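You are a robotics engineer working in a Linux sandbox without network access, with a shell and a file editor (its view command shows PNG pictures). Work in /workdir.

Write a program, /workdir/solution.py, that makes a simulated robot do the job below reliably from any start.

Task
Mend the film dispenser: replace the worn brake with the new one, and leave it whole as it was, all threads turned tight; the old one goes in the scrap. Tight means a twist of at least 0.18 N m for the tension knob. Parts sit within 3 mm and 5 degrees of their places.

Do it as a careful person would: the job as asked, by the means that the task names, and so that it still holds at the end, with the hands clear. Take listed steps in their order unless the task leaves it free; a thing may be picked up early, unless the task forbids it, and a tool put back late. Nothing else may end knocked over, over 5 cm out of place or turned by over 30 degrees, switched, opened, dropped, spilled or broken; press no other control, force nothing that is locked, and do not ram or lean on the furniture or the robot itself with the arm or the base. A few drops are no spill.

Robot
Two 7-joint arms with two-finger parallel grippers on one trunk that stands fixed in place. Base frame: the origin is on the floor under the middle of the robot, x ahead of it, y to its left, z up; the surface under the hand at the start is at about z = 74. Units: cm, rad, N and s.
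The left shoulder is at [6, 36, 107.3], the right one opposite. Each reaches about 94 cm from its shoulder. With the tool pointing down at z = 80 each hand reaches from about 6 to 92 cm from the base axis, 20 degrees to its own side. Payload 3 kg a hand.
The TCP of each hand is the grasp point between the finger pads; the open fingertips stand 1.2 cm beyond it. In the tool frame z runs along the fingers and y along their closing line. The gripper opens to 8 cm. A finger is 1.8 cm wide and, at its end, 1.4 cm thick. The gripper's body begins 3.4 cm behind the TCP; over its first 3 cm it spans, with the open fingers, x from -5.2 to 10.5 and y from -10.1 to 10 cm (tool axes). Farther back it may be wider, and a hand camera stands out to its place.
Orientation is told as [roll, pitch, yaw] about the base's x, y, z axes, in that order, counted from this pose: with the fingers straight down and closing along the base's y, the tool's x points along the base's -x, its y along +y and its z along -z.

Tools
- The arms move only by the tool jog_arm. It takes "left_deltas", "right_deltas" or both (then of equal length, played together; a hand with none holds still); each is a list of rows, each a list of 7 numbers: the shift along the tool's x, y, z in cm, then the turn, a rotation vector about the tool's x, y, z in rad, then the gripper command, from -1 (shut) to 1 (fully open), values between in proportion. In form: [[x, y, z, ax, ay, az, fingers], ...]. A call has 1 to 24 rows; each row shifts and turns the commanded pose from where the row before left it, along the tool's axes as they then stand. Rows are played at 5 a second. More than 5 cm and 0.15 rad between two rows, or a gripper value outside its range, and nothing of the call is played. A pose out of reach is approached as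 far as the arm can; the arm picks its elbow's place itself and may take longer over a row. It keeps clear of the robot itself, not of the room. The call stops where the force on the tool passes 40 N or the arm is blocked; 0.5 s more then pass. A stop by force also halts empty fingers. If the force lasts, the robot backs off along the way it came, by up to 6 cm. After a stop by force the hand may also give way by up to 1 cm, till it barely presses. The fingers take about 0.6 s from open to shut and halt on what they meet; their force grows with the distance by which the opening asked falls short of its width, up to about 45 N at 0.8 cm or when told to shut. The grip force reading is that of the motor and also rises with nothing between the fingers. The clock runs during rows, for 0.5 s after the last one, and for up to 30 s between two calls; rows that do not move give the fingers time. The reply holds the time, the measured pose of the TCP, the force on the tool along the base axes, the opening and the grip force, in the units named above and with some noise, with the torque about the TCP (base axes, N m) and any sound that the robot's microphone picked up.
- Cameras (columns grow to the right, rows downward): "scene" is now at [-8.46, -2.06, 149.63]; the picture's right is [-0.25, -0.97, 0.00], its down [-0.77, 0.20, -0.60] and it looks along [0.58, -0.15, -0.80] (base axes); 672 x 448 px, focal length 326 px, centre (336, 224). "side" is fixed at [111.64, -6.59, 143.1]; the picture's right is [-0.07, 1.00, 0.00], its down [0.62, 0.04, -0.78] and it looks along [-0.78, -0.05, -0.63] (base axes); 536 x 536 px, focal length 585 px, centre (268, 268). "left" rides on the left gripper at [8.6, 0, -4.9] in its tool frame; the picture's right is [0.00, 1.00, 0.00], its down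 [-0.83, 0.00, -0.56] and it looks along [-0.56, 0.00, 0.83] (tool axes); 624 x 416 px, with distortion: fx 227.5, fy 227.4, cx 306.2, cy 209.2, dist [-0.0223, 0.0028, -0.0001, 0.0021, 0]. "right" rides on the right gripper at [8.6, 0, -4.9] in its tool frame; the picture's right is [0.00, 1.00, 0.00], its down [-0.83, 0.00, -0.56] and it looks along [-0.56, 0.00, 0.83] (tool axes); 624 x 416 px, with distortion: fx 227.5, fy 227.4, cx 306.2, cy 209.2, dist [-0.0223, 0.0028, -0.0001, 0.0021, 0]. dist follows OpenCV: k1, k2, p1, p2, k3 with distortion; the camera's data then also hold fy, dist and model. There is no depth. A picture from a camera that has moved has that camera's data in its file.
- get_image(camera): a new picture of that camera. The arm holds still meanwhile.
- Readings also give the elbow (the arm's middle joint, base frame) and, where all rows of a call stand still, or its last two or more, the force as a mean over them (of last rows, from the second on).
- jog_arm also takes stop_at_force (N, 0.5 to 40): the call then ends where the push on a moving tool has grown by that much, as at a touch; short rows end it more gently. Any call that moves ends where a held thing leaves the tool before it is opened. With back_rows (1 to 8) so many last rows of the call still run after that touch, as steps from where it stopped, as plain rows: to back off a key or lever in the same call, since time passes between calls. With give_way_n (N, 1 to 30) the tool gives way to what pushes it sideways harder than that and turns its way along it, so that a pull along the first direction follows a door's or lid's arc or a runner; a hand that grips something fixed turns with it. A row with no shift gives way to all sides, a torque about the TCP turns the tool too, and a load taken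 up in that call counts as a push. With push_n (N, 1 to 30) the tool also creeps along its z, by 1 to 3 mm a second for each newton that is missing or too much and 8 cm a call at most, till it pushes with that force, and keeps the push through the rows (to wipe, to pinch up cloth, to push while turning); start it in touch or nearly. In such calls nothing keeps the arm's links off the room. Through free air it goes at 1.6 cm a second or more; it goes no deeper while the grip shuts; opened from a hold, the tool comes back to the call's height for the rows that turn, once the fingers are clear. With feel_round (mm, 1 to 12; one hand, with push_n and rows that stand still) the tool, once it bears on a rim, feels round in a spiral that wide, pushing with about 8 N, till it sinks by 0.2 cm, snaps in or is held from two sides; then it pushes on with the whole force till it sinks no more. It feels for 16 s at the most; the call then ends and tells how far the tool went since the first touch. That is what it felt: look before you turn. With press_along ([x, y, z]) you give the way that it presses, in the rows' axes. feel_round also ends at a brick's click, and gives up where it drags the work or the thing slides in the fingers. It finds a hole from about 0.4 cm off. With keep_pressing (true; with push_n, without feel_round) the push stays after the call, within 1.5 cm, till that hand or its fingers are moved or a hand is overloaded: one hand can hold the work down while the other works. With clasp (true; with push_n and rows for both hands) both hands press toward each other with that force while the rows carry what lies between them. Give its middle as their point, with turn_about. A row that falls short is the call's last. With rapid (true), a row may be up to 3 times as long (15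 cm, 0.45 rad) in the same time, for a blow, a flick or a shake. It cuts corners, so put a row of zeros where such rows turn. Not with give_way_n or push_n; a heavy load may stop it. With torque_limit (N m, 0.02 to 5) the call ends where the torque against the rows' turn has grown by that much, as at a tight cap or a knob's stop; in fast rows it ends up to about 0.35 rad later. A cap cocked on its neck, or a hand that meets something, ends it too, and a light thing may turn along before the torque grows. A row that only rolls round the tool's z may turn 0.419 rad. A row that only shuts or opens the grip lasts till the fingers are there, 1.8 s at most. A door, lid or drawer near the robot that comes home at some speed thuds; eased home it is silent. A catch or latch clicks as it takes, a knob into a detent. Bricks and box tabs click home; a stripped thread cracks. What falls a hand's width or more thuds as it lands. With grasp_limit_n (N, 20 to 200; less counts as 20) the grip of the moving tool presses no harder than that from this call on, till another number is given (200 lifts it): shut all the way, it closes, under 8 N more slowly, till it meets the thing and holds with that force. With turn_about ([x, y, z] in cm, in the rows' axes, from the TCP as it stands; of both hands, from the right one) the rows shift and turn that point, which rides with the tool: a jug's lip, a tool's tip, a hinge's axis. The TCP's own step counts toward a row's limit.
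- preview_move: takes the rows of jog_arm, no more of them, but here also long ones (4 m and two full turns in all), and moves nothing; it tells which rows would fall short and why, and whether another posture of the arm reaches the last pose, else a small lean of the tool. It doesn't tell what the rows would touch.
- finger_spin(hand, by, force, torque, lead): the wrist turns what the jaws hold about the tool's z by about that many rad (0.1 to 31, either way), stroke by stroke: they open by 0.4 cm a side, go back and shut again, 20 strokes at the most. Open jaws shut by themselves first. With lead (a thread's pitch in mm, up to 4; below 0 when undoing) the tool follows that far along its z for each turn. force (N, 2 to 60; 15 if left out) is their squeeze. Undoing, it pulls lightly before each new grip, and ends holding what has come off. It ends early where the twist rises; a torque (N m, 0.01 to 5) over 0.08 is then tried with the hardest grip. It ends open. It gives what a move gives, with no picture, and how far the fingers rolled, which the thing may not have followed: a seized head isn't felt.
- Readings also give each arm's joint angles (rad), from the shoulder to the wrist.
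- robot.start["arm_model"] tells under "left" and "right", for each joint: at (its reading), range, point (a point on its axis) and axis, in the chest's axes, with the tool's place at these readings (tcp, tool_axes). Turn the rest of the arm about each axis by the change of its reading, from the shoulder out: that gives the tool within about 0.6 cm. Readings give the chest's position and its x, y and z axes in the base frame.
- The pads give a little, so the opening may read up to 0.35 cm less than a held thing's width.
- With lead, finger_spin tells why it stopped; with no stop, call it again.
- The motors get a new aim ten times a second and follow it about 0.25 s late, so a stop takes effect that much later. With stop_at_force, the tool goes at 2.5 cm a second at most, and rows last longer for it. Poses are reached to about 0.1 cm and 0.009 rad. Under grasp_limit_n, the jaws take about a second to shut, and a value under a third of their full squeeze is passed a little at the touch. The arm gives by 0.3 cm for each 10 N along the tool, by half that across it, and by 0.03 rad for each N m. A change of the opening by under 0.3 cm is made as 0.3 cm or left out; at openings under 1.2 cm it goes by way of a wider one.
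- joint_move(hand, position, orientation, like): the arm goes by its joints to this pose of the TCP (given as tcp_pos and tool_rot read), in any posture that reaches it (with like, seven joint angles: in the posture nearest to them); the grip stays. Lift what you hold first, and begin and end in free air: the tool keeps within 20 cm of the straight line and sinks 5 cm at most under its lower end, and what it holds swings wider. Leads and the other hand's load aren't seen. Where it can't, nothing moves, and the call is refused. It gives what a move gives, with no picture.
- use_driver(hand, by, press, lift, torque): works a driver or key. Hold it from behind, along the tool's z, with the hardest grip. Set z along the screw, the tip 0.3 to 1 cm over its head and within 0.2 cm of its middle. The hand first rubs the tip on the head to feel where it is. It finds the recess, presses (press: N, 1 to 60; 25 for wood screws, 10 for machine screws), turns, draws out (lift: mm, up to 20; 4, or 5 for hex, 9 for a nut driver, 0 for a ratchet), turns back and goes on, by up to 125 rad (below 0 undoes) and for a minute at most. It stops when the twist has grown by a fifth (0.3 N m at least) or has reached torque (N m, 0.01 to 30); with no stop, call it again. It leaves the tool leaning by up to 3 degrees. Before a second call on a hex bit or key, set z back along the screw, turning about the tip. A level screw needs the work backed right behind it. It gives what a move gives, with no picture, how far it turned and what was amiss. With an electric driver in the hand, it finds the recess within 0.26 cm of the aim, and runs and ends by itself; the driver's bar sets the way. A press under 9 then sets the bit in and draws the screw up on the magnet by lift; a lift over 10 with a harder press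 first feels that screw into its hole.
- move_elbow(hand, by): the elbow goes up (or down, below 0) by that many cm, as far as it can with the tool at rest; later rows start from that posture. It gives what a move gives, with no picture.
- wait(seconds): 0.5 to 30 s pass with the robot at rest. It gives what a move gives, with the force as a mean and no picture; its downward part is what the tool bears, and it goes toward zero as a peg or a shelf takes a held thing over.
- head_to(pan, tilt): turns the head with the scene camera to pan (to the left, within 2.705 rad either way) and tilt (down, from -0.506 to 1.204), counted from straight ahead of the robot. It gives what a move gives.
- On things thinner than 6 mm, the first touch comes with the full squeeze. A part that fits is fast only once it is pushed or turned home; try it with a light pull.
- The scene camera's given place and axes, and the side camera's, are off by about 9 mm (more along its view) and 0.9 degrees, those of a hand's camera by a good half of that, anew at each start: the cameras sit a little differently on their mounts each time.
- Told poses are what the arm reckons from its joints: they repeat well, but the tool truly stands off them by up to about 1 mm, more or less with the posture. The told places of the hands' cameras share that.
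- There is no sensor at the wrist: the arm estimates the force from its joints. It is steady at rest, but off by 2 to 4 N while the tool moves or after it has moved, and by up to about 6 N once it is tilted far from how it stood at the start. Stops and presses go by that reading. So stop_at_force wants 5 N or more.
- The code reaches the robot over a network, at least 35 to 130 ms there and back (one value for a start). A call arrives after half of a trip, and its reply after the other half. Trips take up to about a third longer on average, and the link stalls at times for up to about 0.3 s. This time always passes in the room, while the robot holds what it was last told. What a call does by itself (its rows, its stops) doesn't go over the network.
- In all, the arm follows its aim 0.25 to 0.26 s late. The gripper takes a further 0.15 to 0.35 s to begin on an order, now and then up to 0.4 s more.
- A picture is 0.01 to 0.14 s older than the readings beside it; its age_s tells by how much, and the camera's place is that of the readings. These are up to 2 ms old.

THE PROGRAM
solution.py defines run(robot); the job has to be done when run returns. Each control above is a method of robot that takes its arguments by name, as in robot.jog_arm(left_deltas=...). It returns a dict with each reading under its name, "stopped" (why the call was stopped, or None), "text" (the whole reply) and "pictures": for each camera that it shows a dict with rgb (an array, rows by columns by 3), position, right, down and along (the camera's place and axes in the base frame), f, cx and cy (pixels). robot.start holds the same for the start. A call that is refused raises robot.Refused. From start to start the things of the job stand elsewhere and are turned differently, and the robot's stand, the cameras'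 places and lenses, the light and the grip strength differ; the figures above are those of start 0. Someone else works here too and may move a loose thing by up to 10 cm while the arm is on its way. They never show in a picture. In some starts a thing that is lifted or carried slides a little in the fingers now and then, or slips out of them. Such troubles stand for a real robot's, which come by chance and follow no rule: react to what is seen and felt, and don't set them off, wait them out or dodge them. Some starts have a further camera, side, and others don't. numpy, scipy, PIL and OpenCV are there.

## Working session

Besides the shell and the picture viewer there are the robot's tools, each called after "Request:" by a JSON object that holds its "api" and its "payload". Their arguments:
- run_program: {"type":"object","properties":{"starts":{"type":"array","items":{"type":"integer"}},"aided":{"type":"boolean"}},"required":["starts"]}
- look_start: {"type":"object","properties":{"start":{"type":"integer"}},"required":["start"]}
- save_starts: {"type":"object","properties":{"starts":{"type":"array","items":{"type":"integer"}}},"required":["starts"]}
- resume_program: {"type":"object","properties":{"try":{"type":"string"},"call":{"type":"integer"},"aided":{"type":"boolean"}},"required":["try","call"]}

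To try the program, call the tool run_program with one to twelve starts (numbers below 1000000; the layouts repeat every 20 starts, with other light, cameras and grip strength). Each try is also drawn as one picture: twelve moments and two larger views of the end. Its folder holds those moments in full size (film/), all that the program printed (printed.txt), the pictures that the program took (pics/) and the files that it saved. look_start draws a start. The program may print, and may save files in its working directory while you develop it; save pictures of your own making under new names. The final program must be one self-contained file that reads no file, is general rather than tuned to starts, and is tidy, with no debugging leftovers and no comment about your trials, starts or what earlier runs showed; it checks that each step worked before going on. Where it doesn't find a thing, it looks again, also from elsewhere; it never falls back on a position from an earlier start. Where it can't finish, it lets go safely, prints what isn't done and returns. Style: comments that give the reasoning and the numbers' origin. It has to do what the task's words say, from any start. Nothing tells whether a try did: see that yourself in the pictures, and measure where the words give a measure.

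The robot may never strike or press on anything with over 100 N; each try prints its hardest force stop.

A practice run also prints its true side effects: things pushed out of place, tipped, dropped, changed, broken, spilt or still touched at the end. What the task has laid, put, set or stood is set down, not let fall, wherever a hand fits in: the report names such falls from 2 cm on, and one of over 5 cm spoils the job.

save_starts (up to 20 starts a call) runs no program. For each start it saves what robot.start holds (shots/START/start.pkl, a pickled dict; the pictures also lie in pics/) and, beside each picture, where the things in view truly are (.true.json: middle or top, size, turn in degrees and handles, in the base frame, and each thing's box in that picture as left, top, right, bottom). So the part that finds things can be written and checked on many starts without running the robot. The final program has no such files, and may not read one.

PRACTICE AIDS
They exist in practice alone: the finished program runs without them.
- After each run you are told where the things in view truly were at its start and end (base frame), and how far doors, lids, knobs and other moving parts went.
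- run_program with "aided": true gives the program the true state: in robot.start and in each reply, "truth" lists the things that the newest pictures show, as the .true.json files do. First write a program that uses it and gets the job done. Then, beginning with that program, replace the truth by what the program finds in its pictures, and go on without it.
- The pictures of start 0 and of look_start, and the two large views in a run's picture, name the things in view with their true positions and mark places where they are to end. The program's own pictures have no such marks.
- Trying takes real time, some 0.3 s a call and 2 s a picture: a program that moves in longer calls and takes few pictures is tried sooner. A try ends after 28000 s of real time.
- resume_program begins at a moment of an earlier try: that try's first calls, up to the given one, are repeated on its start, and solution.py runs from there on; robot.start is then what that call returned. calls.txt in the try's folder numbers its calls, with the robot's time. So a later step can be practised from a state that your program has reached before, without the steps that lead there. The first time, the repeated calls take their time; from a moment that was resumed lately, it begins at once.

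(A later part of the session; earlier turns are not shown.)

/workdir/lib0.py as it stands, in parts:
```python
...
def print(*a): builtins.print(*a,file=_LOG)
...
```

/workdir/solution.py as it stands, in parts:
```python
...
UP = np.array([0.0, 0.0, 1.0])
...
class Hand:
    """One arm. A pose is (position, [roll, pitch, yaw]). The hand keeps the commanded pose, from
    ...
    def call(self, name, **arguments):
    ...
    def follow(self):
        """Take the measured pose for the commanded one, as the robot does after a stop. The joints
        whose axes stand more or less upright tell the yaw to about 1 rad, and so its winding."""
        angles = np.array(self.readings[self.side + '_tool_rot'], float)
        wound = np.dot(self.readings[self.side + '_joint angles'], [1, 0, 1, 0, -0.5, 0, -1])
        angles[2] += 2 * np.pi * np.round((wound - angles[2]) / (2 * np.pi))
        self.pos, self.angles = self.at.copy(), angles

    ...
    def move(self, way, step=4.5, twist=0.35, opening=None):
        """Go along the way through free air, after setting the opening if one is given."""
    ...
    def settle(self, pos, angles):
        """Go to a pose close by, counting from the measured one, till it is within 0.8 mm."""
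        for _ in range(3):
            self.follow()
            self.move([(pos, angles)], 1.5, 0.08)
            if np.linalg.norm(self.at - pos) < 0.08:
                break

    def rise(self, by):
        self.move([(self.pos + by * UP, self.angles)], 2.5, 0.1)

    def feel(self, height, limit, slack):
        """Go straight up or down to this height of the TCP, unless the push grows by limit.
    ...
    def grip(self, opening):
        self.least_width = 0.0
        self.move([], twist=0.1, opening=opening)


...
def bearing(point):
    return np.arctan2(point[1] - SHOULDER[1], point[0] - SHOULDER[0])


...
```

```bash
cd /workdir; sed -n 1375,1595p solution.py; cat src/z_dev.py | head -80
```

```text
        self.well_held = False
        raise Trouble('the %s does not go onto the rod' % kind.name)

    # ---- the thread

    def stroke(self, twist, opening):
        """Turn the wrist to this twist, with shut fingers following the thread's lead."""
        hand = self.hand
        by = bearing(self.stand) + twist - hand.angles[2]
        lead = LEAD * by / (2 * np.pi) * (opening == 0)
        # The gripped knob bends the arm onto its own axis; giving in by half eases that load.
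        aside = (hand.at - hand.pos) * [0.5, 0.5, 0] * (opening > 0)
        hand.move([(hand.pos + aside + lead * UP, hand.angles + by * UP)], 1.0, 0.39, opening)
        self.knob_up = np.clip(self.knob_up + lead, 0, THREAD)
        if hand.width < 3.5:
            self.on_rod = [kind for kind in self.on_rod if kind is not KNOB]
            self.lose(KNOB, self.stand)
            raise Trouble('the knob fell off the rod')
        return abs(by)

    def knob_is_free(self):
        """A light pull: 3.5 mm on the commanded pose make some 10 N, less than the stand weighs."""
        before = self.hand.at[2]
        self.hand.rise(0.35)
        if self.hand.at[2] - before > 0.25:
            return True
        self.hand.rise(-0.35)
        return False

    def unscrew(self):
        """Turn the gripped knob off in strokes of 5 rad, the wrist's range less a margin."""
        hand = self.hand
        self.threaded = self.tight = False
        if self.knob_is_free():
            return
        if hand.angles[2] > bearing(self.stand) + 2.6:
            self.stroke(0, 5.8)
        # Only friction holds the stand, so the hand presses it down while the knob breaks loose.
        hand.grip(0)
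        hand.rise(-0.4)
        hand.move([(hand.pos, hand.angles + 0.6 * UP)], 1.0, 0.12)
        hand.rise(0.4)
        self.undone += 0.6
        for _ in range(14):
            self.undone += self.stroke(3.3, 0)
            if self.knob_is_free():
                return
            self.stroke(-1.7, 5.8)
        raise Trouble('the knob does not come off its thread')

    def screw(self, angle):
        """Turn the knob on by this angle; the fingers end shut on it."""
        while angle > 0.01:
            twist = self.hand.angles[2] - bearing(self.stand)
            if twist < -1.6:
                self.stroke(twist := 3.3, 5.8)
            angle -= self.stroke(max(-1.7, twist - angle), 0)

    def screw_on(self):
        """Run the held knob down to about a turn from its seat. False, and still holding it, if it
        has missed the rod or its thread has not caught."""
        hand, grip, self.knob_up = self.hand, self.held, THREAD
        # Turning under a light press helps it into its lead-in, which is 4 mm deep. Only there
        # does it stay when the fingers open, and there its thread catches within a turn.
        hand.rise(-0.12)
        turned = self.stroke(-1.7, 0)
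        hand.feel(hand.at[2] - 1, 7, 1)
        if self.carried()[0].foot[2] > self.stand[2] + ROD.height - 0.22:
            return False
        self.held, hand.least_width = None, 0.0
        self.on_rod.append(KNOB)
        hand.rise(-0.12)
        self.screw(9)
        if self.knob_is_free():
            self.on_rod.remove(KNOB)
            self.hold(grip)
            return False
        self.threaded = True
        self.screw(min(self.undone, 2 * np.pi * THREAD / LEAD) - turned - 9 - 6)
        return True

    def nudge(self):
        """Turn the hand on by 5 degrees, and return the twist on it once it is at rest."""
        hand = self.hand
        hand.move([(hand.pos, hand.angles - 0.08 * UP)], 1.0, 0.04)
        hand.call('wait', seconds=0.5)
        return hand.twist

    def holds_twist(self):
        """Nudge the knob on till it has held the wanted twist twice running; on its seat each nudge
        adds up to 0.2 N m. The arm's estimate is counted from the same move with open fingers."""
        hand = self.hand
        hand.move([(np.array([*hand.pos[:2], self.stand[2] + SEAT[KNOB] + 1.9]), hand.angles)], opening=5.8)
        idle = (self.nudge() + self.nudge()) / 2
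        hand.grip(0)
        hand.rise(-0.6)     # some 15 N, which keep the stand from turning along
        twists = [0]
        while len(twists) < 9 and min(twists[-2:]) < self.TIGHT:
            twists.append(self.nudge() - idle)
        hand.rise(0.6)
        return min(twists[-2:]) >= self.TIGHT

    def tighten(self):
        """Spin the knob till the twist rises, then measure it at rest."""
        hand = self.hand
        self.approach(KNOB)
        self.stroke(2.0, 5.8)
        reply = hand.call('finger_spin', hand='right', by=18, force=40, torque=0.3, lead=10 * LEAD)
        hand.follow()
        self.knob_up = 0.0
        self.tight = 'twist' in str(reply['stopped']) and self.holds_twist()
        self.release(2.5)
        if not self.tight:
            raise Trouble('the knob is not tight yet')

    def check(self):
        """Look at the finished dispenser from two sides, and into the tray."""
        views = self.look_at(self.stand + 8 * UP, (-0.6, 2.2))
        self.measure_stand(views[-1])
        for kind in (ROLL, KNOB):
            if np.mean([view.contrast(self.body_of(kind), self.bodies(but=(kind,))) for view in views]) < 0.25:
                raise Trouble('the %s is not seen in its place' % kind.name)
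        knob, _ = refine(views, self.body_of(KNOB), [0.3] * 3, (0, 0, 0), self.bodies(but=(KNOB,)))
        if knob.foot[2] > self.stand[2] + SEAT[KNOB] + 0.3:
            self.threaded = False
            raise Trouble('the knob is not down in its seat')
        self.measure_loose(WORN, *self.look_at(self.loose[TRAY].foot, [0]))
        self.checked = self.scrapped()

    # ---- the order of things

    def advance(self):
        """Do the one step that the state of things calls for."""
        tumbled = [kind for kind, body in self.loose.items() if kind not in (TRAY, WORN) and not self.stands(body)]
        if not self.ground:
            self.survey()
        elif self.strays:
            self.recover(next(iter(self.strays)))
        elif self.held and self.held.kind is WORN:
            self.scrap()
        elif self.held and self.held.kind is self.wanted() and self.well_held:
            self.seat()
        elif self.held:
            self.park()
        elif tumbled:
            self.take(tumbled[0])
        elif KNOB in self.on_rod and not self.threaded:
            self.take(KNOB)
        elif WORN in self.on_rod and ROLL in self.on_rod:
            self.take(ROLL)
        elif not self.scrapped():
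            self.take(WORN)
        elif self.wanted():
            self.take(self.wanted())
        elif not self.tight:
            self.tighten()
        else:
            self.check()

    def back_off(self, trouble):
        """After a step that failed: note a fallen part, and get the hand clear."""
        hand, fallen = self.hand, None
        if isinstance(trouble, Dropped):
            fallen, self.held = self.held, None
            self.lose(fallen.kind, hand.at)
        else:
            self.failed_at.append((hand.at, hand.angles))
        hand.call('wait', seconds=4 if self.strays else 1)      # a round part rolls for a while
        hand.follow()
        if fallen and len(self.with_hub(fallen)) > 1 and hand.width > 3:    # the hub has stayed behind
            self.hub_in_roll = self.well_held = False
            self.hold(hub_in(fallen))
        if not self.held:
            hand.grip(min(8.0, hand.width + 2.5) if hand.width > 2 else 6)
        if self.ground:
            self.lift()

    def mend(self):
        """The job takes 15 steps if nothing goes wrong; a fall adds up to about 10."""
        trouble, setbacks = None, 0
        for _ in range(70):
            try:
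                if trouble:
                    self.back_off(trouble)
                    trouble = None
                self.advance()
            except Trouble as setback:
                print('Setback:', setback)
                trouble, setbacks = setback, setbacks + 1
            if self.checked or setbacks > 10:
                return

    def let_go(self):
        """Leave things safe: what is held is stood on the table, and the hand goes up."""
        for _ in range(3):      # a spot that turns out to be taken is not chosen again
            try:
                if self.held:
                    self.lift()
                    self.park()
            except Trouble as trouble:
                print('Setback:', trouble)
        if not self.held:
            self.hand.grip(8)
        self.hand.rise(max(0.0, TABLE + 28 - self.hand.pos[2]))

    def left_to_do(self):
        left = [] if self.scrapped() else ['the worn brake is not in the scrap']
        left += ['the %s is not on the rod' % kind.name for kind in (NEW, ROLL, HUB, KNOB) if kind not in self.on_rod]
        left += [] if self.tight else ['the knob has not been tightened']
        return left or ['the result could not be checked'] * (not self.checked)


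def run(robot):
    job = Job(robot)
    for step in (job.mend, job.let_go):
        try:
            step()
        except Exception as trouble:    # whatever it is, the hand still has to let go
            print('Giving up:', trouble)
    left = job.left_to_do()
    print('Not done: ' + '; '.join(left) + '.' if left else 'The dispenser is mended.')

# ======== development hooks ========
import pickle, traceback, time, builtins, zlib
_LOG = open('log.txt', 'w', buffering=1)
def log(*a): builtins.print(*a, file=_LOG)
_NAMES = {DISC:'film dispenser stand',WORN:'worn brake',NEW:'new brake',ROLL:'narrow film roll',HUB:'top hub',KNOB:'tension knob',TRAY:'scrap tray'}
_T = {}; _S = {'n': 1, 'calls': 0, 'job': None, 'clock': 0, 'step': '', 'inject': None, 'rows': 0}
_f = lambda v, n=2: ' '.join('%.*f' % (n, x) for x in v)
_call = Hand.call
def _c(self, name, **kw):
    job = _S['job']; inj = _S['inject']
    if inj and name == 'jog_arm' and job.held and self.least_width and job.held.kind.name == inj[0] and _S['step'] == inj[1]:
        rows = kw['right_deltas']
        if _S['rows'] + len(rows) > inj[2]:
            k = max(0, inj[2] - _S['rows']); _S['inject'] = None; log('!! injected drop', inj)
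            g = min(1, (self.width + .6) / 4 - 1)
            kw['right_deltas'] = (rows[:k] + [r[:6] + [g] for r in rows[k:k + 3]] + [[0] * 6 + [g], [0] * 6 + [-1]])[-24:]
        _S['rows'] += len(rows)
    try: o = _call(self, name, **kw)
    except Dropped: o = None
    _S['calls'] += 1; _S['clock'] = self.readings['clock']; h = self.side; r = self.readings
    for x in r.pop('truth', None) or []: _T[x['name']] = x
    ex = [l for l in r['text'].split('\n') if not l.startswith(('left', 'right_', 'right j', 'clock', 'chest', 'head', 'stops so', 'taken', 'hardest press'))]
    ex = [('STOP-F' if 'changed by as much' in e else e[:260]) for e in ex]
    if name == 'preview_move':
        if 'every row' not in r['text']: log(' ', _S['calls'], 'prev', *[e[:120] for e in ex])
    elif name == 'get_image' and o:
        p = dict(o['pictures'][kw['camera']]); p['png'] = cv2.imencode('.png', p.pop('rgb'))[1]
        tag = [f.name for f in traceback.extract_stack() if f.name not in ('_c', '_w', 'look', 'look_at')][-1]
        st = dict(mount=job.mount, stand=job.stand, on_rod=[k.name for k in job.on_rod], loose={k.name: (b.foot, b.axes) for k, b in job.loose.items()},
                  held=job.held and (job.held.kind.name, job.held.foot, job.held.axes), hub=job.hub_in_roll)
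        pickle.dump({'pic': p, 'truth': list(_T.values()), 'last': {k: v for k, v in r.items() if k not in ('pictures', 'truth', 'arm_model')}, 'state': st}, open('p%02d_%s.pkl' % (_S['n'], tag), 'wb'))
        log(' ', _S['calls'], 'pic', _S['n'], tag); _S['n'] += 1
    else:
        rel = ''
        if job and job.held and _NAMES[job.held.kind] in _T:
            x = _T[_NAMES[job.held.kind]]; rel = 'rel ' + _f((np.array(x['centre']) - self.at) @ self.axes, 1) + ' t%d' % x['tilt']
        if _S['step'] == 'tighten' and _T: rel = 'knob %s %s stand %s' % (_T[_NAMES[KNOB]]['yaw'], _T[_NAMES[KNOB]]['centre'][2], _T[_NAMES[DISC]]['yaw'])
        log(' ', _S['calls'], name[:4], r['clock'], _f(self.at), '|', _f(r[h + '_tool_rot']), 'F', _f(r[h + '_force'], 0), 'Tz', r[h + '_wrist_torque'][2], 'w', self.width, round(r[h + '_grasp_force']), rel, *ex)
    if o is None: raise Dropped('the part slipped out of the fingers')
    return o
Hand.call = _c
def _err(kind, body):
    x = _T.get(_NAMES[kind])
    if not x: return '%s %s tilt %.0f' % (kind.name, _f(body.middle), np.degrees(np.arccos(np.clip(body.axis[2], -1, 1))))
    c = body.at(15.3 / 2 if kind is DISC else kind.height / 2)
    return 'ERR %s %s tilt %.1f/%d' % (kind.name, _f(c - x['centre']), np.degrees(np.arccos(np.clip(body.axis[2], -1, 1))), x['tilt'])
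def _wrap(name, after=None):
    fn = getattr(Job, name)
    def _w(self, *a, **k):
        if not after:
            log('>', name, *[getattr(x, 'name', '') for x in a], self.held.kind.name if self.held else '', _S['clock'])
            if name in 'take park scrap seat tighten recover check': _S['step'] = name; _S['rows'] = 0
        try: r = fn(self, *a, **k)
        except Trouble as e:
            if not hasattr(e, 'seen'): e.seen = 1; log('!!', name, repr(e))
            raise
        if after: log('=', name, after(self, r, *a))
        return r
    setattr(Job, name, _w)
_refine = refine; _R = []
def refine(*a):
    r = _refine(*a); _R.append(r); return r
def _sc(n=2):
    s = ' '.join('%.2f/%d' % (q, np.degrees(np.arccos(np.clip(b.axis[2], -1, 1)))) for b, q in sorted(_R, key=lambda r: -r[1])[:n]); _R.clear(); return s
for _n in 'survey unscrew take park scrap seat screw_on tighten recover back_off let_go'.split(): _wrap(_n)
_wrap('calibrate', lambda j, r, *a: '%d views %s mount %s %s' % (len(a[0]), _err(DISC, Body(DISC, j.stand)), _f(j.mount[:3]), _f(np.degrees(j.mount[3:]))))
_wrap('survey', lambda j, r: _sc(0) + ' '.join(_err(k, b) for k, b in j.loose.items()))
_wrap('measure_stand', lambda j, r, *a: '%s %s %s' % (r, _sc(), _err(DISC, Body(DISC, j.stand))))
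_wrap('measure_held', lambda j, r, v: ('slide %.2f ' % slide_of(v, j.carried()[0]) if j.held.kind in (KNOB, HUB) else '') + '%s foot %s axis %s %s' % (r, _f(j.held.foot), _f(j.held.axis), _err(j.held.kind, j.carried()[0])))
_wrap('measure_loose', lambda j, r, k, *a: '%s %s %s' % (r, _sc(), _err(k, j.loose[k])))
_wrap('inspect', lambda j, r, k, spot: 'at %s score %.2f [%s] %s' % (_f(spot, 1), r[1], _sc(6), _err(k, r[0])))
_wrap('has_fallen_home', lambda j, r, k: '%s %s' % (r, _sc()))
_wrap('sort_out_hub', lambda j, r, *a: '%s %s' % (j.hub_in_roll, _sc()))
_wrap('nudge', lambda j, r: '%.2f' % r)
_wrap('check', lambda j, r: _sc()); _wrap('check')
_wrap('travel', lambda j, r, poses, costs, *a, **k: 'cost %.2f (min %.2f) pitch %.2f twist %.2f' % ([c for p, c in zip(poses, costs) if p is r][0], costs.min(), r[1][1], r[1][2] - bearing(r[0])))
_init = Job.__init__
def _i(self, robot): _S['job'] = self; _init(self, robot)
Job.__init__ = _i
```

```bash
cd /workdir; sed -n 1,105p solution.py; sed -n 548,680p solution.py; sed -n 1185,1268p solution.py
```

```text
"""Mend the film dispenser: swap its worn brake for the new one.

The dispenser is a round stand with a threaded rod. On the rod sit, from below, the brake, the
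film roll with the top hub in it, and the tension knob. The right hand unscrews the knob, stands
knob and roll on the table, sets the worn brake in the scrap tray, and builds the stack up again
on the new brake.

Parts are found by fitting their known outlines to the pictures of the hand's camera. The job
runs as a loop that always does the step which the state of things calls for, so a part that was
moved, has slid or has fallen only adds steps: it is looked for, stood up and taken again.

Units are cm, rad and N; places are in the base frame unless a name or comment says otherwise.
"""
import cv2
import numpy as np
from scipy import ndimage
from scipy.spatial.transform import Rotation

TABLE = 74.0                                # height of the table's top, as given
UP = np.array([0.0, 0.0, 1.0])
FINGERS_DOWN = np.diag([-1.0, 1.0, -1.0])   # the tool's axes at roll = pitch = yaw = 0


class Trouble(Exception):
    """A step did not work."""


class Dropped(Trouble):
    """The part has left the fingers."""


class Unreachable(Trouble):
    """The arm can take none of the poses that would do."""


def unit(v):
    return v / np.maximum(np.linalg.norm(v, axis=-1, keepdims=True), 1e-9)


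def apart(a, b):
    """The distance between places, seen from above."""
    return np.linalg.norm((a - b)[..., :2], axis=-1)


def level(angle):
    """The level unit vector(s) that point at this angle from the base's x."""
    return np.stack([np.cos(angle), np.sin(angle), np.zeros_like(angle)], -1)


def circle(count):
    return level(np.arange(count) * 2 * np.pi / count)


def grid(steps):
    """Level shifts: all pairs of these steps along x and y."""
    return np.stack(np.meshgrid(steps, steps, [0], indexing='ij'), -1).reshape(-1, 3)


def turn(rotvec):
    return cv2.Rodrigues(np.asarray(rotvec, float))[0]


def tool_axes(angles):
    return Rotation.from_euler('xyz', angles).as_matrix() @ FINGERS_DOWN


# ---------------------------------------------------------------- the parts

class Kind:
    """A kind of part, as a pile of cylinders (radius, foot, top) with its underside at 0.

    lying is the angle of its axis from upright when it lies on its side, lobes the share by
    which a six-lobed rim strays from its circle, blur how well its outline is defined (cm).
    """

    def __init__(self, name, colour, cylinders, lying=np.pi / 2, lobes=0.0, blur=0.1):
        self.name, self.colour, self.lying, self.lobes, self.blur = name, colour, lying, lobes, blur
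        self.cylinders = np.array(cylinders, float)
        self.radius = self.cylinders[:, 0].max()
        self.height = self.cylinders[:, 2].max()

    def width_at(self, height):
        """What the fingers close on at this height; their tips reach 1.2 cm beyond the TCP."""
        radius, foot, top = self.cylinders.T
        return 2 * radius[(foot < height + 1.2) & (top > height - 1.2)].max()


# The sizes are those of this make of dispenser. A brake is a flange with a chamfered boss on it
# (under the new one's flange is a dark pad, 3 mm thick), the hub the same the other way up. On
# its side either rests on both rims, which slants its axis by about 27 degrees.
DISC = Kind('stand', 'blue', [(6.82, 0.2, 0.85)])
ROD = Kind('rod', None, [(0.5, 0.85, 15.3)])
WORN = Kind('worn brake', 'brown', [(2.7, 0, 1.2), (1.8, 1.2, 2.9), (1.55, 2.9, 3.2)], lying=2.04)
NEW = Kind('new brake', 'orange', [(2.7, 0.3, 1.2), (1.8, 1.2, 2.9), (1.55, 2.9, 3.2)], lying=2.04)
ROLL = Kind('film roll', 'green', [(2.9, 0, 10)])
HUB = Kind('top hub', 'white', [(1.55, 0, 0.3), (1.8, 0.3, 2), (2.7, 2, 3.2)], lying=1.1)
KNOB = Kind('tension knob', 'black', [(1.5, 0, 0.8), (2.19, 0.8, 2.4)], lobes=0.045)
TRAY = Kind('scrap tray', 'grey', [(7.5, 0, 2.8)], blur=0.35)
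FINGER = Kind('finger', None, [(1.25, -1.0, 1.3), (1.6, -3.5, -1.0)])

SEAT = {DISC: 0, ROD: 0, WORN: 1.6, NEW: 1.6, ROLL: 2.8, HUB: 10.8, KNOB: 14.0}   # over the table
THREAD = 0.9        # the knob stands this much over its seat where its thread begins
LEAD = 0.15         # the rod's thread is M10 x 1.5
TRAY_FLOOR = 0.4

# ---------------------------------------------------------------- the arm

class Hand:
    """One arm. A pose is (position, [roll, pitch, yaw]). The hand keeps the commanded pose, from
    which jog_arm's rows count; its yaw is not wrapped, so that it tells how the wrist is wound."""

    def __init__(self, robot, side):
        self.robot, self.side, self.readings = robot, side, {}
        self.opening = 8.0
        self.least_width = 0.0      # while a part is held: at a smaller opening, it is gone
        self.note(robot.start)
        self.follow()

    def note(self, reply):
        self.readings.update(reply)
        self.at = np.array(self.readings[self.side + '_tcp_pos'], float)
        self.axes = tool_axes(self.readings[self.side + '_tool_rot'])
        self.twist = self.readings[self.side + '_wrist_torque'][2]
        self.width = self.readings[self.side + '_gripper_width']

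    def call(self, name, **arguments):
        try:
            reply = getattr(self.robot, name)(**arguments)
        except self.robot.Refused as refusal:
            raise Trouble('%s was refused: %s' % (name, refusal))
        self.note(reply)
        if self.least_width and (self.width < self.least_width or 'left the tool' in str(reply.get('stopped'))):
            self.least_width = 0.0
            self.follow()
            raise Dropped('the part slipped out of the fingers')
        return reply

    def follow(self):
        """Take the measured pose for the commanded one, as the robot does after a stop. The joints
        whose axes stand more or less upright tell the yaw to about 1 rad, and so its winding."""
        angles = np.array(self.readings[self.side + '_tool_rot'], float)
        wound = np.dot(self.readings[self.side + '_joint angles'], [1, 0, 1, 0, -0.5, 0, -1])
        angles[2] += 2 * np.pi * np.round((wound - angles[2]) / (2 * np.pi))
        self.pos, self.angles = self.at.copy(), angles

    def poses(self, way, step, twist):
        """The way (a list of poses) from the commanded pose on, in steps no longer than these."""
        poses = [(self.pos, self.angles)]
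        for pos, angles in way:
            pos0, angles0 = poses[-1]
            length = max(np.linalg.norm(pos - pos0) / step, np.linalg.norm(angles - angles0) / twist)
            count = int(np.ceil(length - 1e-3))
            poses += [(pos0 + (pos - pos0) * k / count, angles0 + (angles - angles0) * k / count)
                      for k in range(1, count + 1)]
        return poses

    def rows(self, poses):
        fingers = float(np.clip(self.opening / 4 - 1, -1, 1))
        rows = []
        for (pos0, angles0), (pos, angles) in zip(poses, poses[1:]):
            axes = tool_axes(angles0)
            rotation = Rotation.from_matrix(axes.T @ tool_axes(angles)).as_rotvec()
            rows.append([*map(float, (pos - pos0) @ axes), *map(float, rotation), fingers])
        return rows

    def play(self, poses, **options):
        """Jog through the poses, 24 rows to a call. Returns why the arm was stopped, or None."""
        rows = self.rows(poses)
        for first in range(0, len(rows), 24):
            reply = self.call('jog_arm', **{self.side + '_deltas': rows[first:first + 24]}, **options)
            if reply['stopped']:
                return reply['stopped']
        self.pos, self.angles = poses[-1]
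        return None

    def can_follow(self, way):
        rows = self.rows(self.poses(way, 25, 0.6))[:24]
        return not rows or 'fall short' not in self.call('preview_move', **{self.side + '_deltas': rows})['text']

    def move(self, way, step=4.5, twist=0.35, opening=None):
        """Go along the way through free air, after setting the opening if one is given."""
        poses = self.poses(way, step, twist)
        if opening is not None:
            self.opening = opening
            poses.insert(0, poses[0])   # a row that stands still lasts till the fingers are there
        stopped = self.play(poses, rapid=twist > 0.15)
        # Press and pull bend the arm by a few mm; more than 1.2 cm or 0.1 rad is a miss.
        if stopped or np.linalg.norm(self.at - self.pos) > 1.2 or np.trace(self.axes.T @ tool_axes(self.angles)) < 2.99:
            self.follow()
            raise Trouble('the arm did not reach its pose (%s)' % (stopped or 'out of reach'))

    def settle(self, pos, angles):
        """Go to a pose close by, counting from the measured one, till it is within 0.8 mm."""
        for _ in range(3):
            self.follow()
            self.move([(pos, angles)], 1.5, 0.08)
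            if np.linalg.norm(self.at - pos) < 0.08:
                break

    def rise(self, by):
        self.move([(self.pos + by * UP, self.angles)], 2.5, 0.1)

    def feel(self, height, limit, slack):
        """Go straight up or down to this height of the TCP, unless the push grows by limit.
        True if the hand came within slack of it; from just before there it goes at half speed.

        The force is only an estimate, and a part rubs on the rod, so after an early stop the hand
        tries again as long as that gets it any further.
        """
        while True:
            left = abs(height - self.at[2])
            end = np.array([*self.pos[:2], height])
            slow = end + np.clip(self.pos - end, -slack - 0.7, slack + 0.7)
            poses = self.poses([(slow, self.angles)], 0.5, 0.1)
            poses += [(pos, self.angles) for pos in np.linspace(slow, end, int(4 * abs(slow - end)[2]) + 2)[1:]]
            if not self.play(poses, stop_at_force=limit):
                return abs(height - self.at[2]) < slack + 0.3
            self.pos = np.array([*end[:2], self.at[2]])
            if not slack < abs(height - self.at[2]) < left - 0.3:
                return abs(height - self.at[2]) <= slack

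    def raise_elbow(self):
        """The arm picks its elbow's place itself, but the plans count on the highest one."""
        highest = posture((self.at, self.angles))[0]
        if np.linalg.norm(self.readings[self.side + '_elbow'] - highest) > 6:
            self.call('move_elbow', hand=self.side, by=highest[2] - self.readings[self.side + '_elbow'][2] + 1)

    def grip(self, opening):
        self.least_width = 0.0
        self.move([], twist=0.1, opening=opening)


# ---------------------------------------------------------------- grips and poses

SHOULDER = np.array([6.0, -36.0, 107.3])    # the right one, as given
UPPER_ARM, FOREARM = 32.7, 39.3             # from the arm model



    # ---- taking

    def approach(self, kind):
        """Put the open fingers round a part, after a last look at it from just above, in case it
        was moved meanwhile. Returns whether that is the part's own grip."""
        hand, on_rod = self.hand, kind in self.on_rod
        but = (DISC, ROD, *self.on_rod) if on_rod else (kind,)
        for _ in range(4):
            part = self.body_of(kind)
            poses, costs = self.options(GRIP[kind], part.foot, width_of(GRIP[kind]) + 2.5, but)
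            own_grip = on_rod or (self.stands(part) and costs.min() < 1.2)
            if not own_grip:
                poses, tilts = grasps(part, self.stand[2])
                costs = self.costs(poses, 2 * kind.radius + 2, but) + 2 * np.maximum(tilts - 0.2, 0)
                costs += [0.3 * abs(angles[1]) for _, angles in poses]
            # The camera needs some distance, and the fingers pass 3 cm over the rod's tip.
            rise = max(6.0, self.stand[2] + ROD.height + 3.2 - poses[0][0][2]) if on_rod else 6.0
            hand.opening = 8.0
            pos, angles = self.travel(poses, costs, rise)
            if self.measure_stand(self.look()) if on_rod else self.measure_loose(kind, self.look()):
                break
        else:
            raise Trouble('the %s does not stay in its place' % kind.name)
        found = self.body_of(kind)
        grip = part.seen_from(pos, tool_axes(angles))
        if abs(found.axis[2]) < 0.9:    # lying, it may have rolled round a little
            angles = angles + np.cross(part.axis, found.axis)[2] / (1 - found.axis[2] ** 2) * UP
        pos = found.foot - tool_axes(angles) @ grip.foot
        hand.opening = min(8.0, width_of(grip) + 2.5)
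        hand.settle(pos + (rise - 1) * UP, angles)
        if not hand.feel(pos[2], 8, 0.5):
            raise Trouble('the hand met something on its way to the %s' % kind.name)
        return own_grip

    def take(self, kind):
        hand = self.hand
        self.well_held = self.approach(kind)
        grip = self.body_of(kind).seen_from(hand.at, hand.axes)
        grip.foot[1] -= grip.middle[1]      # the fingers centre it
        hand.grip(0)
        # The opening reads up to 3.5 mm short. A part taken as it lies may be caught at any step.
        least, most = (width_of(grip),) * 2 if self.well_held else (2.9, 2 * kind.radius)
        if not least - 0.55 < hand.width < most + 0.35:
            if kind in self.loose:
                self.lose(kind, hand.at)
            raise Trouble('the fingers missed the %s' % kind.name)
        if kind is KNOB and kind in self.on_rod:
            self.unscrew()
            self.knob_up = THREAD
        if kind in self.on_rod:
            del self.on_rod[self.on_rod.index(kind):]
        self.loose.pop(kind, None)
        self.hold(grip)
        self.lift()

    def hold(self, grip):
        """Note what the fingers hold. The opening may shrink a little as a part settles in them,
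        but not on the roll: if that slips, they close on the hub, which is just 4 mm narrower."""
        self.held = grip
        self.hand.least_width = self.hand.width - (0.25 if grip.kind is ROLL else 0.7)

    def lift(self):
        """Raise the hand and what it holds straight up by 3 cm, or off the rod, but no higher than
        it takes to pass over the rod's tip."""
        hand = self.hand
        lowest = min([hand.at[2] - 1.5] + [body.lowest for body in self.carried()])
        by = min(self.stand[2] + ROD.height + 1.5 - lowest, np.inf if apart(hand.at, self.stand) < 2 else 3)
        if by > 0 and not hand.feel(hand.at[2] + by, 15, 0.3):
            raise Trouble('the hand does not come free')

    # ---- putting down

    def lower(self, pos):
        """Lower the held part till it rests: up to 1.2 cm under this place of the TCP or, since it
        may have slid to the very fingertips, 2.2 cm over it."""
        return self.hand.feel(pos[2] - 1.2, 6, 1.2 + 2.2)

    def release(self, by):
        """Open the fingers by this much and leave upward, to where the camera sees the part."""
        hand, self.held = self.hand, None
        hand.grip(min(8.0, hand.width + by))
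        hand.rise(max(8.0, self.stand[2] + ROD.height + 3.2 - hand.pos[2]) if apart(hand.at, self.stand) < 2 else 8.0)
```

```bash
cd /workdir; cat > probe_tail.py <<'EOF'


# ======== temporary probe: how tight was the knob left? ========
def run(robot):
    hand = Hand(robot, 'right')
    T = {}
    def truth(camera='scene'):
        r = hand.call('get_image', camera=camera)
        for x in r.get('truth') or []: T[x['name']] = x
        return T['tension knob'], T['film dispenser stand']
    def show(tag):
        k, s = truth()
        print('%-34s knob yaw %s z %s stand yaw %s  rel %d   Tz %.2f w %.2f' % (tag, k['yaw'], k['centre'][2], s['yaw'], (k['yaw'] - s['yaw']) % 360, hand.twist, hand.width))
    truth('right'); k, s = truth()
    c = np.array(k['centre'], float); print(k, s)
    ang = np.array([0, 0, bearing(c) + 1.5])
    hand.opening = 8
    hand.move([(np.array([*hand.pos[:2], max(hand.pos[2], 100)]), hand.angles), (np.array([c[0], c[1], 100]), ang)])
    hand.opening = 7
    hand.settle(np.array([c[0], c[1], 95]), ang)
    print('down', hand.feel(89.9, 8, 0.5), hand.at)
    show('as left')
    for tq in (0.10, 0.18, 0.18, 0.25, 0.35, 0.5):
        r = hand.call('finger_spin', hand='right', by=1.0, force=40, torque=tq, lead=1.5)
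        hand.follow()
        print('   ', [l for l in r['text'].split('\n') if not l.startswith(('left', 'right', 'clock', 'chest', 'head', 'truth'))][:4])
        show('after finger_spin torque %.2f' % tq)
    hand.grip(8); hand.rise(10)
EOF
cat final_030.txt probe_tail.py > solution.py; python3 -m py_compile solution.py && echo ok
```

```text
ok
```

Request:
{"api": "resume_program", "payload": {"try": "031_start1027", "call": 216, "aided": true}}

```text
start 1027: the program ran to its end; ended at 474 s after 20 calls; force stops 0; side effects: none; picture: runs/032_start1027/film.png
truly, at the start (base frame, cm): film dispenser stand middle [43.7, -2.4, 81.7], turned -83.0 degrees; new brake middle [58.0, -16.8, 75.6], turned -14.0 degrees; narrow film roll middle [43.7, -2.4, 81.8], turned -83.0 degrees; top hub middle [43.7, -2.4, 86.4], turned -83.0 degrees; tension knob middle [43.7, -2.4, 89.2], turned -83.0 degrees; worn brake middle [43.7, -2.4, 77.2], turned -83.0 degrees; scrap top [48.0, 12.8, 74.4], turned 90.0 degrees; caster wheel middle [53.4, 27.5, 81.7], turned to 0.0 degrees (shut 0.0, open 360.0); caster wheel middle [53.4, 34.5, 81.7], turned to 0.0 degrees (shut 0.0, open 360.0); caster wheel middle [45.4, 27.5, 81.7], turned to -0.0 degrees (shut 0.0, open 360.0); brake caster middle [53.2, 27.5, 78.4], turned 0.0 degrees; caster wheel middle [45.4, 34.5, 81.7], turned to -0.0 degrees (shut 0.0, open 360.0); brake caster middle [53.2, 34.5, 78.4], turned 0.0 degrees; plain caster middle [44.2, 27.5, 78.4], turned 0.0 degrees; caster block middle [48.0, 31.0, 75.7], turned -90.0 degrees; plain caster middle [44.2, 34.5, 78.4], turned 0.0 degrees
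truly, at the end (base frame, cm): film dispenser stand middle [43.5, -2.6, 81.7], turned -88.0 degrees; new brake middle [43.6, -2.6, 77.2], turned -26.0 degrees; narrow film roll middle [43.6, -2.6, 81.8], turned -95.0 degrees; top hub middle [43.5, -2.6, 86.4], turned -95.0 degrees; tension knob middle [43.5, -2.6, 89.2], turned -74.0 degrees; worn brake middle [47.1, 12.8, 76.0], turned -59.0 degrees; scrap top [48.0, 12.8, 74.4], turned 90.0 degrees; scrap tray middle [48.0, 12.8, 75.4], turned -90.0 degrees; caster wheel middle [45.4, 27.5, 81.7], turned to -0.0 degrees (shut 0.0, open 360.0); caster wheel middle [53.4, 27.5, 81.7], turned to 0.0 degrees (shut 0.0, open 360.0); plain caster middle [44.2, 27.5, 78.4], turned 0.0 degrees; brake caster middle [53.2, 27.5, 78.4], turned 0.0 degrees; screw tin middle [44.5, -31.5, 75.0], turned -100.0 degrees; doorstop middle [34.0, -31.5, 75.1], turned 175.0 degrees; hook pack middle [54.5, -31.5, 75.0], turned -92.0 degrees; dispenser leaflet middle [80.5, -7.4, 87.3], turned -92.0 degrees
truly, parts that move: caster wheel turns from 0 (shut) to 360 (open) degrees: 0 at the start, 0 to 0 on the way, 0 at the end; caster wheel turns from 0 (shut) to 360 (open) degrees: 0 at the start, 0 to 0 on the way, 0 at the end; caster wheel turns from 0 (shut) to 360 (open) degrees: -0 at the start, -0 to -0 on the way, -0 at the end; caster wheel turns from 0 (shut) to 360 (open) degrees: -0 at the start, -0 to -0 on the way, -0 at the end; caster wheel turns from 0 (shut) to 360 (open) degrees: -0 at the start, -0 to -0 on the way, -0 at the end; red parts box inner wall turns from 90 (shut) to 0 (open) degrees: -0 at the start, -0 to -0 on the way, -0 at the end; red parts box wall top turns from 90 (shut) to 0 (open) degrees: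 -0 at the start, -0 to -0 on the way, -0 at the end
{'name': 'tension knob', 'centre': [43.6, -2.4, 89.2], 'size': [4.4, 4.4, 2.4], 'yaw': -75.0, 'tilt': 0, 'foot_top_z': [88.0, 90.4]} {'name': 'film dispenser stand', 'centre': [43.6, -2.4, 81.7], 'size': [13.6, 13.6, 15.3], 'yaw': -87.0, 'tilt': 0, 'foot_top_z': [74.0, 89.3]}
down True [43.64 -2.42 89.9 ]
as left                            knob yaw -75.0 z 89.2 stand yaw -87.0  rel 12   Tz 0.02 w 7.00
    ['fingers rolled: 0.0', 'strokes: 2', 'stopped: the twist at the wrist rose to the torque asked for']
after finger_spin torque 0.10      knob yaw -70.0 z 89.2 stand yaw -85.0  rel 15   Tz -0.05 w 6.52
    ['fingers rolled: 0.017', 'strokes: 2', 'stopped: the twist at the wrist rose to the torque asked for']
after finger_spin torque 0.18      knob yaw -70.0 z 89.2 stand yaw -84.0  rel 14   Tz 0.08 w 6.41
    ['fingers rolled: 0.0', 'strokes: 2', 'stopped: the twist at the wrist rose to the torque asked for']
after finger_spin torque 0.18      knob yaw -71.0 z 89.2 stand yaw -84.0  rel 13   Tz -0.08 w 6.41
    ['fingers rolled: 0.0', 'strokes: 2', 'stopped: the twist at the wrist rose to the torque asked for']
after finger_spin torque 0.25      knob yaw -71.0 z 89.2 stand yaw -85.0  rel 14   Tz 0.06 w 6.41
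    ['fingers rolled: 0.0', 'strokes: 2', 'stopped: the twist at the wrist rose to the torque asked for']
after finger_spin torque 0.35      knob yaw -72.0 z 89.2 stand yaw -86.0  rel 14   Tz -0.08 w 6.41
    ['fingers rolled: 0.017', 'strokes: 2', 'stopped: the twist at the wrist rose to the torque asked for']
after finger_spin torque 0.50      knob yaw -74.0 z 89.2 stand yaw -88.0  rel 14   Tz 0.02 w 6.41
```

```bash
cd /workdir; cat > probe_tail.py <<'EOF'


# ======== temporary probe: how tight was the knob left? ========
def run(robot):
    hand = Hand(robot, 'right')
    T = {}
    def truth(camera='scene'):
        r = hand.call('get_image', camera=camera)
        for x in r.get('truth') or []: T[x['name']] = x
        return T['tension knob'], T['film dispenser stand']
    def show(tag):
        tz = hand.twist
        k, s = truth()
        print('%-12s hand %.1f knob %4d stand %4d rel %3d  Tz %5.2f Fz %5.1f w %.2f' % (tag, np.degrees(hand.readings['right_tool_rot'][2]), k['yaw'], s['yaw'], (k['yaw'] - s['yaw']) % 360, tz, hand.readings['right_force'][2], hand.width))
    def nudge(by):
        hand.move([(hand.pos, hand.angles + by * UP)], 1.0, 0.04)
        hand.call('wait', seconds=0.5)
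    truth('right'); k, s = truth()
    c = np.array(k['centre'], float)
    # square onto the lobes, so that shutting the fingers does not turn the knob
    yaw = np.radians(k['yaw']); yaw += np.pi / 3 * np.round((bearing(c) + 1.5 - yaw) / (np.pi / 3))
    ang = np.array([0, 0, yaw])
    hand.opening = 8
    hand.move([(np.array([*hand.pos[:2], max(hand.pos[2], 100)]), hand.angles), (np.array([c[0], c[1], 100]), ang + 0.32 * UP)])
    hand.opening = 7
    hand.settle(np.array([c[0], c[1], 95]), ang + 0.32 * UP)
    hand.feel(89.9, 8, 0.5)
    show('as left')
    for _ in range(4): nudge(-0.08); show('idle')
    hand.grip(0); show('shut')
    hand.rise(-0.9); show('pressed')
    for _ in range(12): nudge(-0.05); show('on')
    hand.rise(0.9); hand.grip(8); show('open'); hand.rise(10)
EOF
cat final_030.txt probe_tail.py > solution.py; python3 -m py_compile solution.py && echo ok
```

```text
ok
```

Request:
{"api": "resume_program", "payload": {"try": "031_start1027", "call": 216, "aided": true}}

```text
start 1027: the program ran to its end; ended at 440 s after 62 calls; force stops 0; side effects: none; picture: runs/033_start1027/film.png
truly, at the start (base frame, cm): film dispenser stand middle [43.7, -2.4, 81.7], turned -83.0 degrees; new brake middle [58.0, -16.8, 75.6], turned -14.0 degrees; narrow film roll middle [43.7, -2.4, 81.8], turned -83.0 degrees; top hub middle [43.7, -2.4, 86.4], turned -83.0 degrees; tension knob middle [43.7, -2.4, 89.2], turned -83.0 degrees; worn brake middle [43.7, -2.4, 77.2], turned -83.0 degrees; scrap top [48.0, 12.8, 74.4], turned 90.0 degrees; caster wheel middle [53.4, 27.5, 81.7], turned to 0.0 degrees (shut 0.0, open 360.0); caster wheel middle [53.4, 34.5, 81.7], turned to 0.0 degrees (shut 0.0, open 360.0); caster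 wheel middle [45.4, 27.5, 81.7], turned to -0.0 degrees (shut 0.0, open 360.0); brake caster middle [53.2, 27.5, 78.4], turned 0.0 degrees; caster wheel middle [45.4, 34.5, 81.7], turned to -0.0 degrees (shut 0.0, open 360.0); brake caster middle [53.2, 34.5, 78.4], turned 0.0 degrees; plain caster middle [44.2, 27.5, 78.4], turned 0.0 degrees; caster block middle [48.0, 31.0, 75.7], turned -90.0 degrees; plain caster middle [44.2, 34.5, 78.4], turned 0.0 degrees
truly, at the end (base frame, cm): film dispenser stand middle [43.7, -2.1, 81.7], turned -92.0 degrees; new brake middle [43.8, -2.2, 77.2], turned -31.0 degrees; narrow film roll middle [43.8, -2.2, 81.8], turned -100.0 degrees; top hub middle [43.7, -2.1, 86.4], turned -100.0 degrees; tension knob middle [43.7, -2.1, 89.2], turned -89.0 degrees; worn brake middle [47.1, 12.8, 76.0], turned -59.0 degrees; scrap top [48.0, 12.8, 74.4], turned 90.0 degrees; scrap tray middle [48.0, 12.8, 75.4], turned -90.0 degrees; caster wheel middle [45.4, 27.5, 81.7], turned to -0.0 degrees (shut 0.0, open 360.0); caster wheel middle [53.4, 27.5, 81.7], turned to 0.0 degrees (shut 0.0, open 360.0); plain caster middle [44.2, 27.5, 78.4], turned 0.0 degrees; brake caster middle [53.2, 27.5, 78.4], turned 0.0 degrees; screw tin middle [44.5, -31.5, 75.0], turned -100.0 degrees; doorstop middle [34.0, -31.5, 75.1], turned 175.0 degrees; hook pack middle [54.5, -31.5, 75.0], turned -92.0 degrees; dispenser leaflet middle [80.5, -7.4, 87.3], turned -92.0 degrees
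truly, parts that move: caster wheel turns from 0 (shut) to 360 (open) degrees: 0 at the start, 0 to 0 on the way, 0 at the end; caster wheel turns from 0 (shut) to 360 (open) degrees: 0 at the start, 0 to 0 on the way, 0 at the end; caster wheel turns from 0 (shut) to 360 (open) degrees: -0 at the start, -0 to -0 on the way, -0 at the end; caster wheel turns from 0 (shut) to 360 (open) degrees: -0 at the start, -0 to -0 on the way, -0 at the end
as left      hand 123.0 knob  -75 stand  -87 rel  12  Tz  0.04 Fz   0.6 w 7.00
idle         hand 118.5 knob  -75 stand  -87 rel  12  Tz  0.11 Fz   0.6 w 7.00
idle         hand 114.0 knob  -75 stand  -87 rel  12  Tz  0.11 Fz   0.2 w 7.00
idle         hand 109.7 knob  -75 stand  -87 rel  12  Tz -0.06 Fz   0.3 w 7.00
idle         hand 105.1 knob  -75 stand  -87 rel  12  Tz -0.08 Fz   0.2 w 7.00
shut         hand 105.1 knob  -75 stand  -87 rel  12  Tz  0.17 Fz   1.4 w 4.33
pressed      hand 105.1 knob  -75 stand  -87 rel  12  Tz  0.13 Fz  20.4 w 4.33
on           hand 103.5 knob  -76 stand  -87 rel  11  Tz  0.63 Fz  21.4 w 4.33
on           hand 100.6 knob  -77 stand  -87 rel  10  Tz  0.60 Fz  21.6 w 4.33
on           hand 97.7 knob  -77 stand  -88 rel  11  Tz  0.47 Fz  23.0 w 4.32
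on           hand 94.5 knob  -78 stand  -88 rel  10  Tz  0.59 Fz  22.5 w 4.30
on           hand 91.3 knob  -78 stand  -88 rel  10  Tz  0.58 Fz  22.3 w 4.26
on           hand 88.4 knob  -78 stand  -88 rel  10  Tz  0.33 Fz  21.9 w 4.22
on           hand 86.1 knob  -79 stand  -89 rel  10  Tz  0.71 Fz  20.9 w 4.22
on           hand 83.5 knob  -81 stand  -90 rel   9  Tz  0.96 Fz  21.5 w 4.22
on           hand 81.0 knob  -83 stand  -90 rel   7  Tz  0.94 Fz  20.6 w 4.21
on           hand 78.3 knob  -86 stand  -90 rel   4  Tz  1.07 Fz  22.2 w 4.21
on           hand 75.2 knob  -87 stand  -91 rel   4  Tz  0.91 Fz  20.4 w 4.23
on           hand 72.6 knob  -88 stand  -91 rel   3  Tz  0.95 Fz  20.5 w 4.25
open         hand 70.6 knob  -89 stand  -92 rel   3  Tz  0.08 Fz   0.4 w 7.96
```

```bash
cd /workdir; wc -l solution.py final_030.txt; cat final_030.txt probe_tail.py | cmp - solution.py && echo "solution.py is still the probe"; for d in runs/030_* runs/031_*; do echo "$d $(tail -1 $d/calls.txt) | $(tr '\n' ';' < $d/printed.txt)"; done
```

```text
  1628 solution.py
  1595 final_030.txt
  3223 total
solution.py is still the probe
runs/030_start1010 221 391.7 s jog_arm | The dispenser is mended.;
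runs/030_start1011 219 380.4 s jog_arm | The dispenser is mended.;
runs/030_start1012 217 400.7 s jog_arm | The dispenser is mended.;
runs/030_start1013 219 386.4 s jog_arm | The dispenser is mended.;
runs/030_start1014 226 418.6 s jog_arm | The dispenser is mended.;
runs/030_start1015 220 392.8 s jog_arm | The dispenser is mended.;
runs/030_start1016 239 427.4 s jog_arm | The dispenser is mended.;
runs/030_start1017 217 402.2 s jog_arm | The dispenser is mended.;
runs/030_start1018 220 397.5 s jog_arm | The dispenser is mended.;
runs/030_start1019 217 401.2 s jog_arm | The dispenser is mended.;
runs/031_start1020 227 410.4 s jog_arm | The dispenser is mended.;
runs/031_start1021 218 386.0 s jog_arm | The dispenser is mended.;
runs/031_start1022 237 409.7 s jog_arm | The dispenser is mended.;
runs/031_start1023 215 379.4 s jog_arm | The dispenser is mended.;
runs/031_start1024 297 491.5 s jog_arm | Setback: the part slipped out of the fingers;Setback: the knob is not tight yet;The dispenser is mended.;
runs/031_start1025 225 396.0 s jog_arm | The dispenser is mended.;
runs/031_start1026 223 391.5 s jog_arm | The dispenser is mended.;
runs/031_start1027 216 389.7 s jog_arm | The dispenser is mended.;
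runs/031_start1028 248 422.6 s jog_arm | The dispenser is mended.;
runs/031_start1029 220 385.0 s jog_arm | The dispenser is mended.;
```

Request:
{"api": "resume_program", "payload": {"try": "031_start1024", "call": 297, "aided": true}}

```text
start 1024: the program ran to its end; ended at 539 s after 62 calls; force stops 0; side effects: none; picture: runs/034_start1024/film.png
truly, at the start (base frame, cm): film dispenser stand middle [57.4, -6.8, 81.7], turned -100.0 degrees; new brake middle [56.7, -20.2, 75.6], turned 128.0 degrees; narrow film roll middle [57.4, -6.8, 81.8], turned -100.0 degrees; top hub middle [57.4, -6.8, 86.4], turned -100.0 degrees; tension knob middle [57.4, -6.8, 89.2], turned -100.0 degrees; worn brake middle [57.4, -6.8, 77.2], turned -100.0 degrees; scrap top [58.0, 7.8, 74.4], turned 90.0 degrees; caster wheel middle [63.4, 22.5, 81.7], turned to 0.0 degrees (shut 0.0, open 360.0); caster wheel middle [55.4, 22.5, 81.7], turned to -0.0 degrees (shut 0.0, open 360.0); caster wheel middle [63.4, 29.5, 81.7], turned to 0.0 degrees (shut 0.0, open 360.0); caster wheel middle [55.4, 29.5, 81.7], turned to -0.0 degrees (shut 0.0, open 360.0); brake caster middle [63.2, 22.5, 78.4], turned 0.0 degrees; plain caster middle [54.2, 22.5, 78.4], turned 0.0 degrees; brake caster middle [63.2, 29.5, 78.4], turned 0.0 degrees; plain caster middle [54.2, 29.5, 78.4], turned 0.0 degrees; screw tin middle [54.5, -36.5, 75.0], turned -100.0 degrees
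truly, at the end (base frame, cm): film dispenser stand middle [57.3, -6.1, 81.7], turned -114.0 degrees; new brake middle [57.3, -6.0, 77.2], turned 91.0 degrees; narrow film roll middle [57.3, -5.9, 81.8], turned -106.0 degrees; top hub middle [57.3, -6.0, 86.4], turned -106.0 degrees; tension knob middle [57.3, -6.1, 89.2], turned 91.0 degrees; worn brake middle [57.2, 7.8, 76.0], turned -88.0 degrees; scrap top [58.0, 7.8, 74.4], turned 90.0 degrees; scrap tray middle [58.0, 7.8, 75.4], turned -90.0 degrees; caster wheel middle [55.4, 22.5, 81.7], turned to -0.0 degrees (shut 0.0, open 360.0); caster wheel middle [63.4, 22.5, 81.7], turned to 0.0 degrees (shut 0.0, open 360.0); plain caster middle [54.2, 22.5, 78.4], turned 0.0 degrees; brake caster middle [63.2, 22.5, 78.4], turned 0.0 degrees; dispenser leaflet middle [88.8, 4.0, 87.3], turned -82.0 degrees; screw tin middle [54.5, -36.5, 75.0], turned -100.0 degrees; hook pack middle [64.5, -36.5, 75.0], turned -92.0 degrees; caster wheel middle [55.4, 29.5, 81.7], turned to -0.0 degrees (shut 0.0, open 360.0)
truly, parts that move: caster wheel turns from 0 (shut) to 360 (open) degrees: 0 at the start, 0 to 0 on the way, 0 at the end; caster wheel turns from 0 (shut) to 360 (open) degrees: -0 at the start, -0 to -0 on the way, -0 at the end; caster wheel turns from 0 (shut) to 360 (open) degrees: 0 at the start, 0 to 0 on the way, 0 at the end; caster wheel turns from 0 (shut) to 360 (open) degrees: -0 at the start, -0 to -0 on the way, -0 at the end; caster wheel turns from 0 (shut) to 360 (open) degrees: -0 at the start, -0 to -0 on the way, -0 at the end; red parts box inner wall turns from 90 (shut) to 0 (open) degrees: -0 at the start, -0 to -0 on the way, -0 at the end; red parts box wall top turns from 90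 (shut) to 0 (open) degrees: -0 at the start, -0 to -0 on the way, -0 at the end; red parts box right front ear turns from 90 (shut) to 0 (open) degrees: -0 at the start, -0 to -0 on the way, -0 at the end
as left      hand 119.2 knob  101 stand -106 rel 207  Tz  0.13 Fz   1.7 w 7.00
idle         hand 114.8 knob  101 stand -106 rel 207  Tz -0.01 Fz  -0.8 w 7.00
idle         hand 110.3 knob  101 stand -106 rel 207  Tz -0.06 Fz   3.2 w 7.00
idle         hand 105.7 knob  101 stand -106 rel 207  Tz -0.01 Fz   2.2 w 7.00
idle         hand 101.0 knob  101 stand -106 rel 207  Tz  0.06 Fz   0.5 w 7.00
shut         hand 101.1 knob  101 stand -106 rel 207  Tz  0.00 Fz   0.9 w 4.36
pressed      hand 101.0 knob  101 stand -106 rel 207  Tz  0.17 Fz  18.3 w 4.36
on           hand 99.0 knob  101 stand -106 rel 207  Tz  0.56 Fz  18.1 w 4.36
on           hand 96.2 knob  101 stand -106 rel 207  Tz  0.34 Fz  20.4 w 4.33
on           hand 92.9 knob  101 stand -106 rel 207  Tz  0.34 Fz  20.2 w 4.33
on           hand 90.0 knob  100 stand -106 rel 206  Tz  0.41 Fz  21.4 w 4.29
on           hand 87.2 knob  100 stand -106 rel 206  Tz  0.33 Fz  21.3 w 4.25
on           hand 84.6 knob   99 stand -107 rel 206  Tz  0.66 Fz  21.8 w 4.22
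on           hand 81.8 knob   97 stand -109 rel 206  Tz  0.61 Fz  21.0 w 4.22
on           hand 79.0 knob   96 stand -110 rel 206  Tz  0.52 Fz  21.3 w 4.25
on           hand 76.5 knob   95 stand -111 rel 206  Tz  0.77 Fz  20.8 w 4.25
on           hand 73.3 knob   94 stand -111 rel 205  Tz  0.55 Fz  21.2 w 4.29
on           hand 70.5 knob   93 stand -112 rel 205  Tz  0.79 Fz  20.9 w 4.29
on           hand 67.7 knob   91 stand -114 rel 205  Tz  0.46 Fz  20.8 w 4.31
open         hand 67.4 knob   91 stand -114 rel 205  Tz -0.02 Fz   1.4 w 8.01
```

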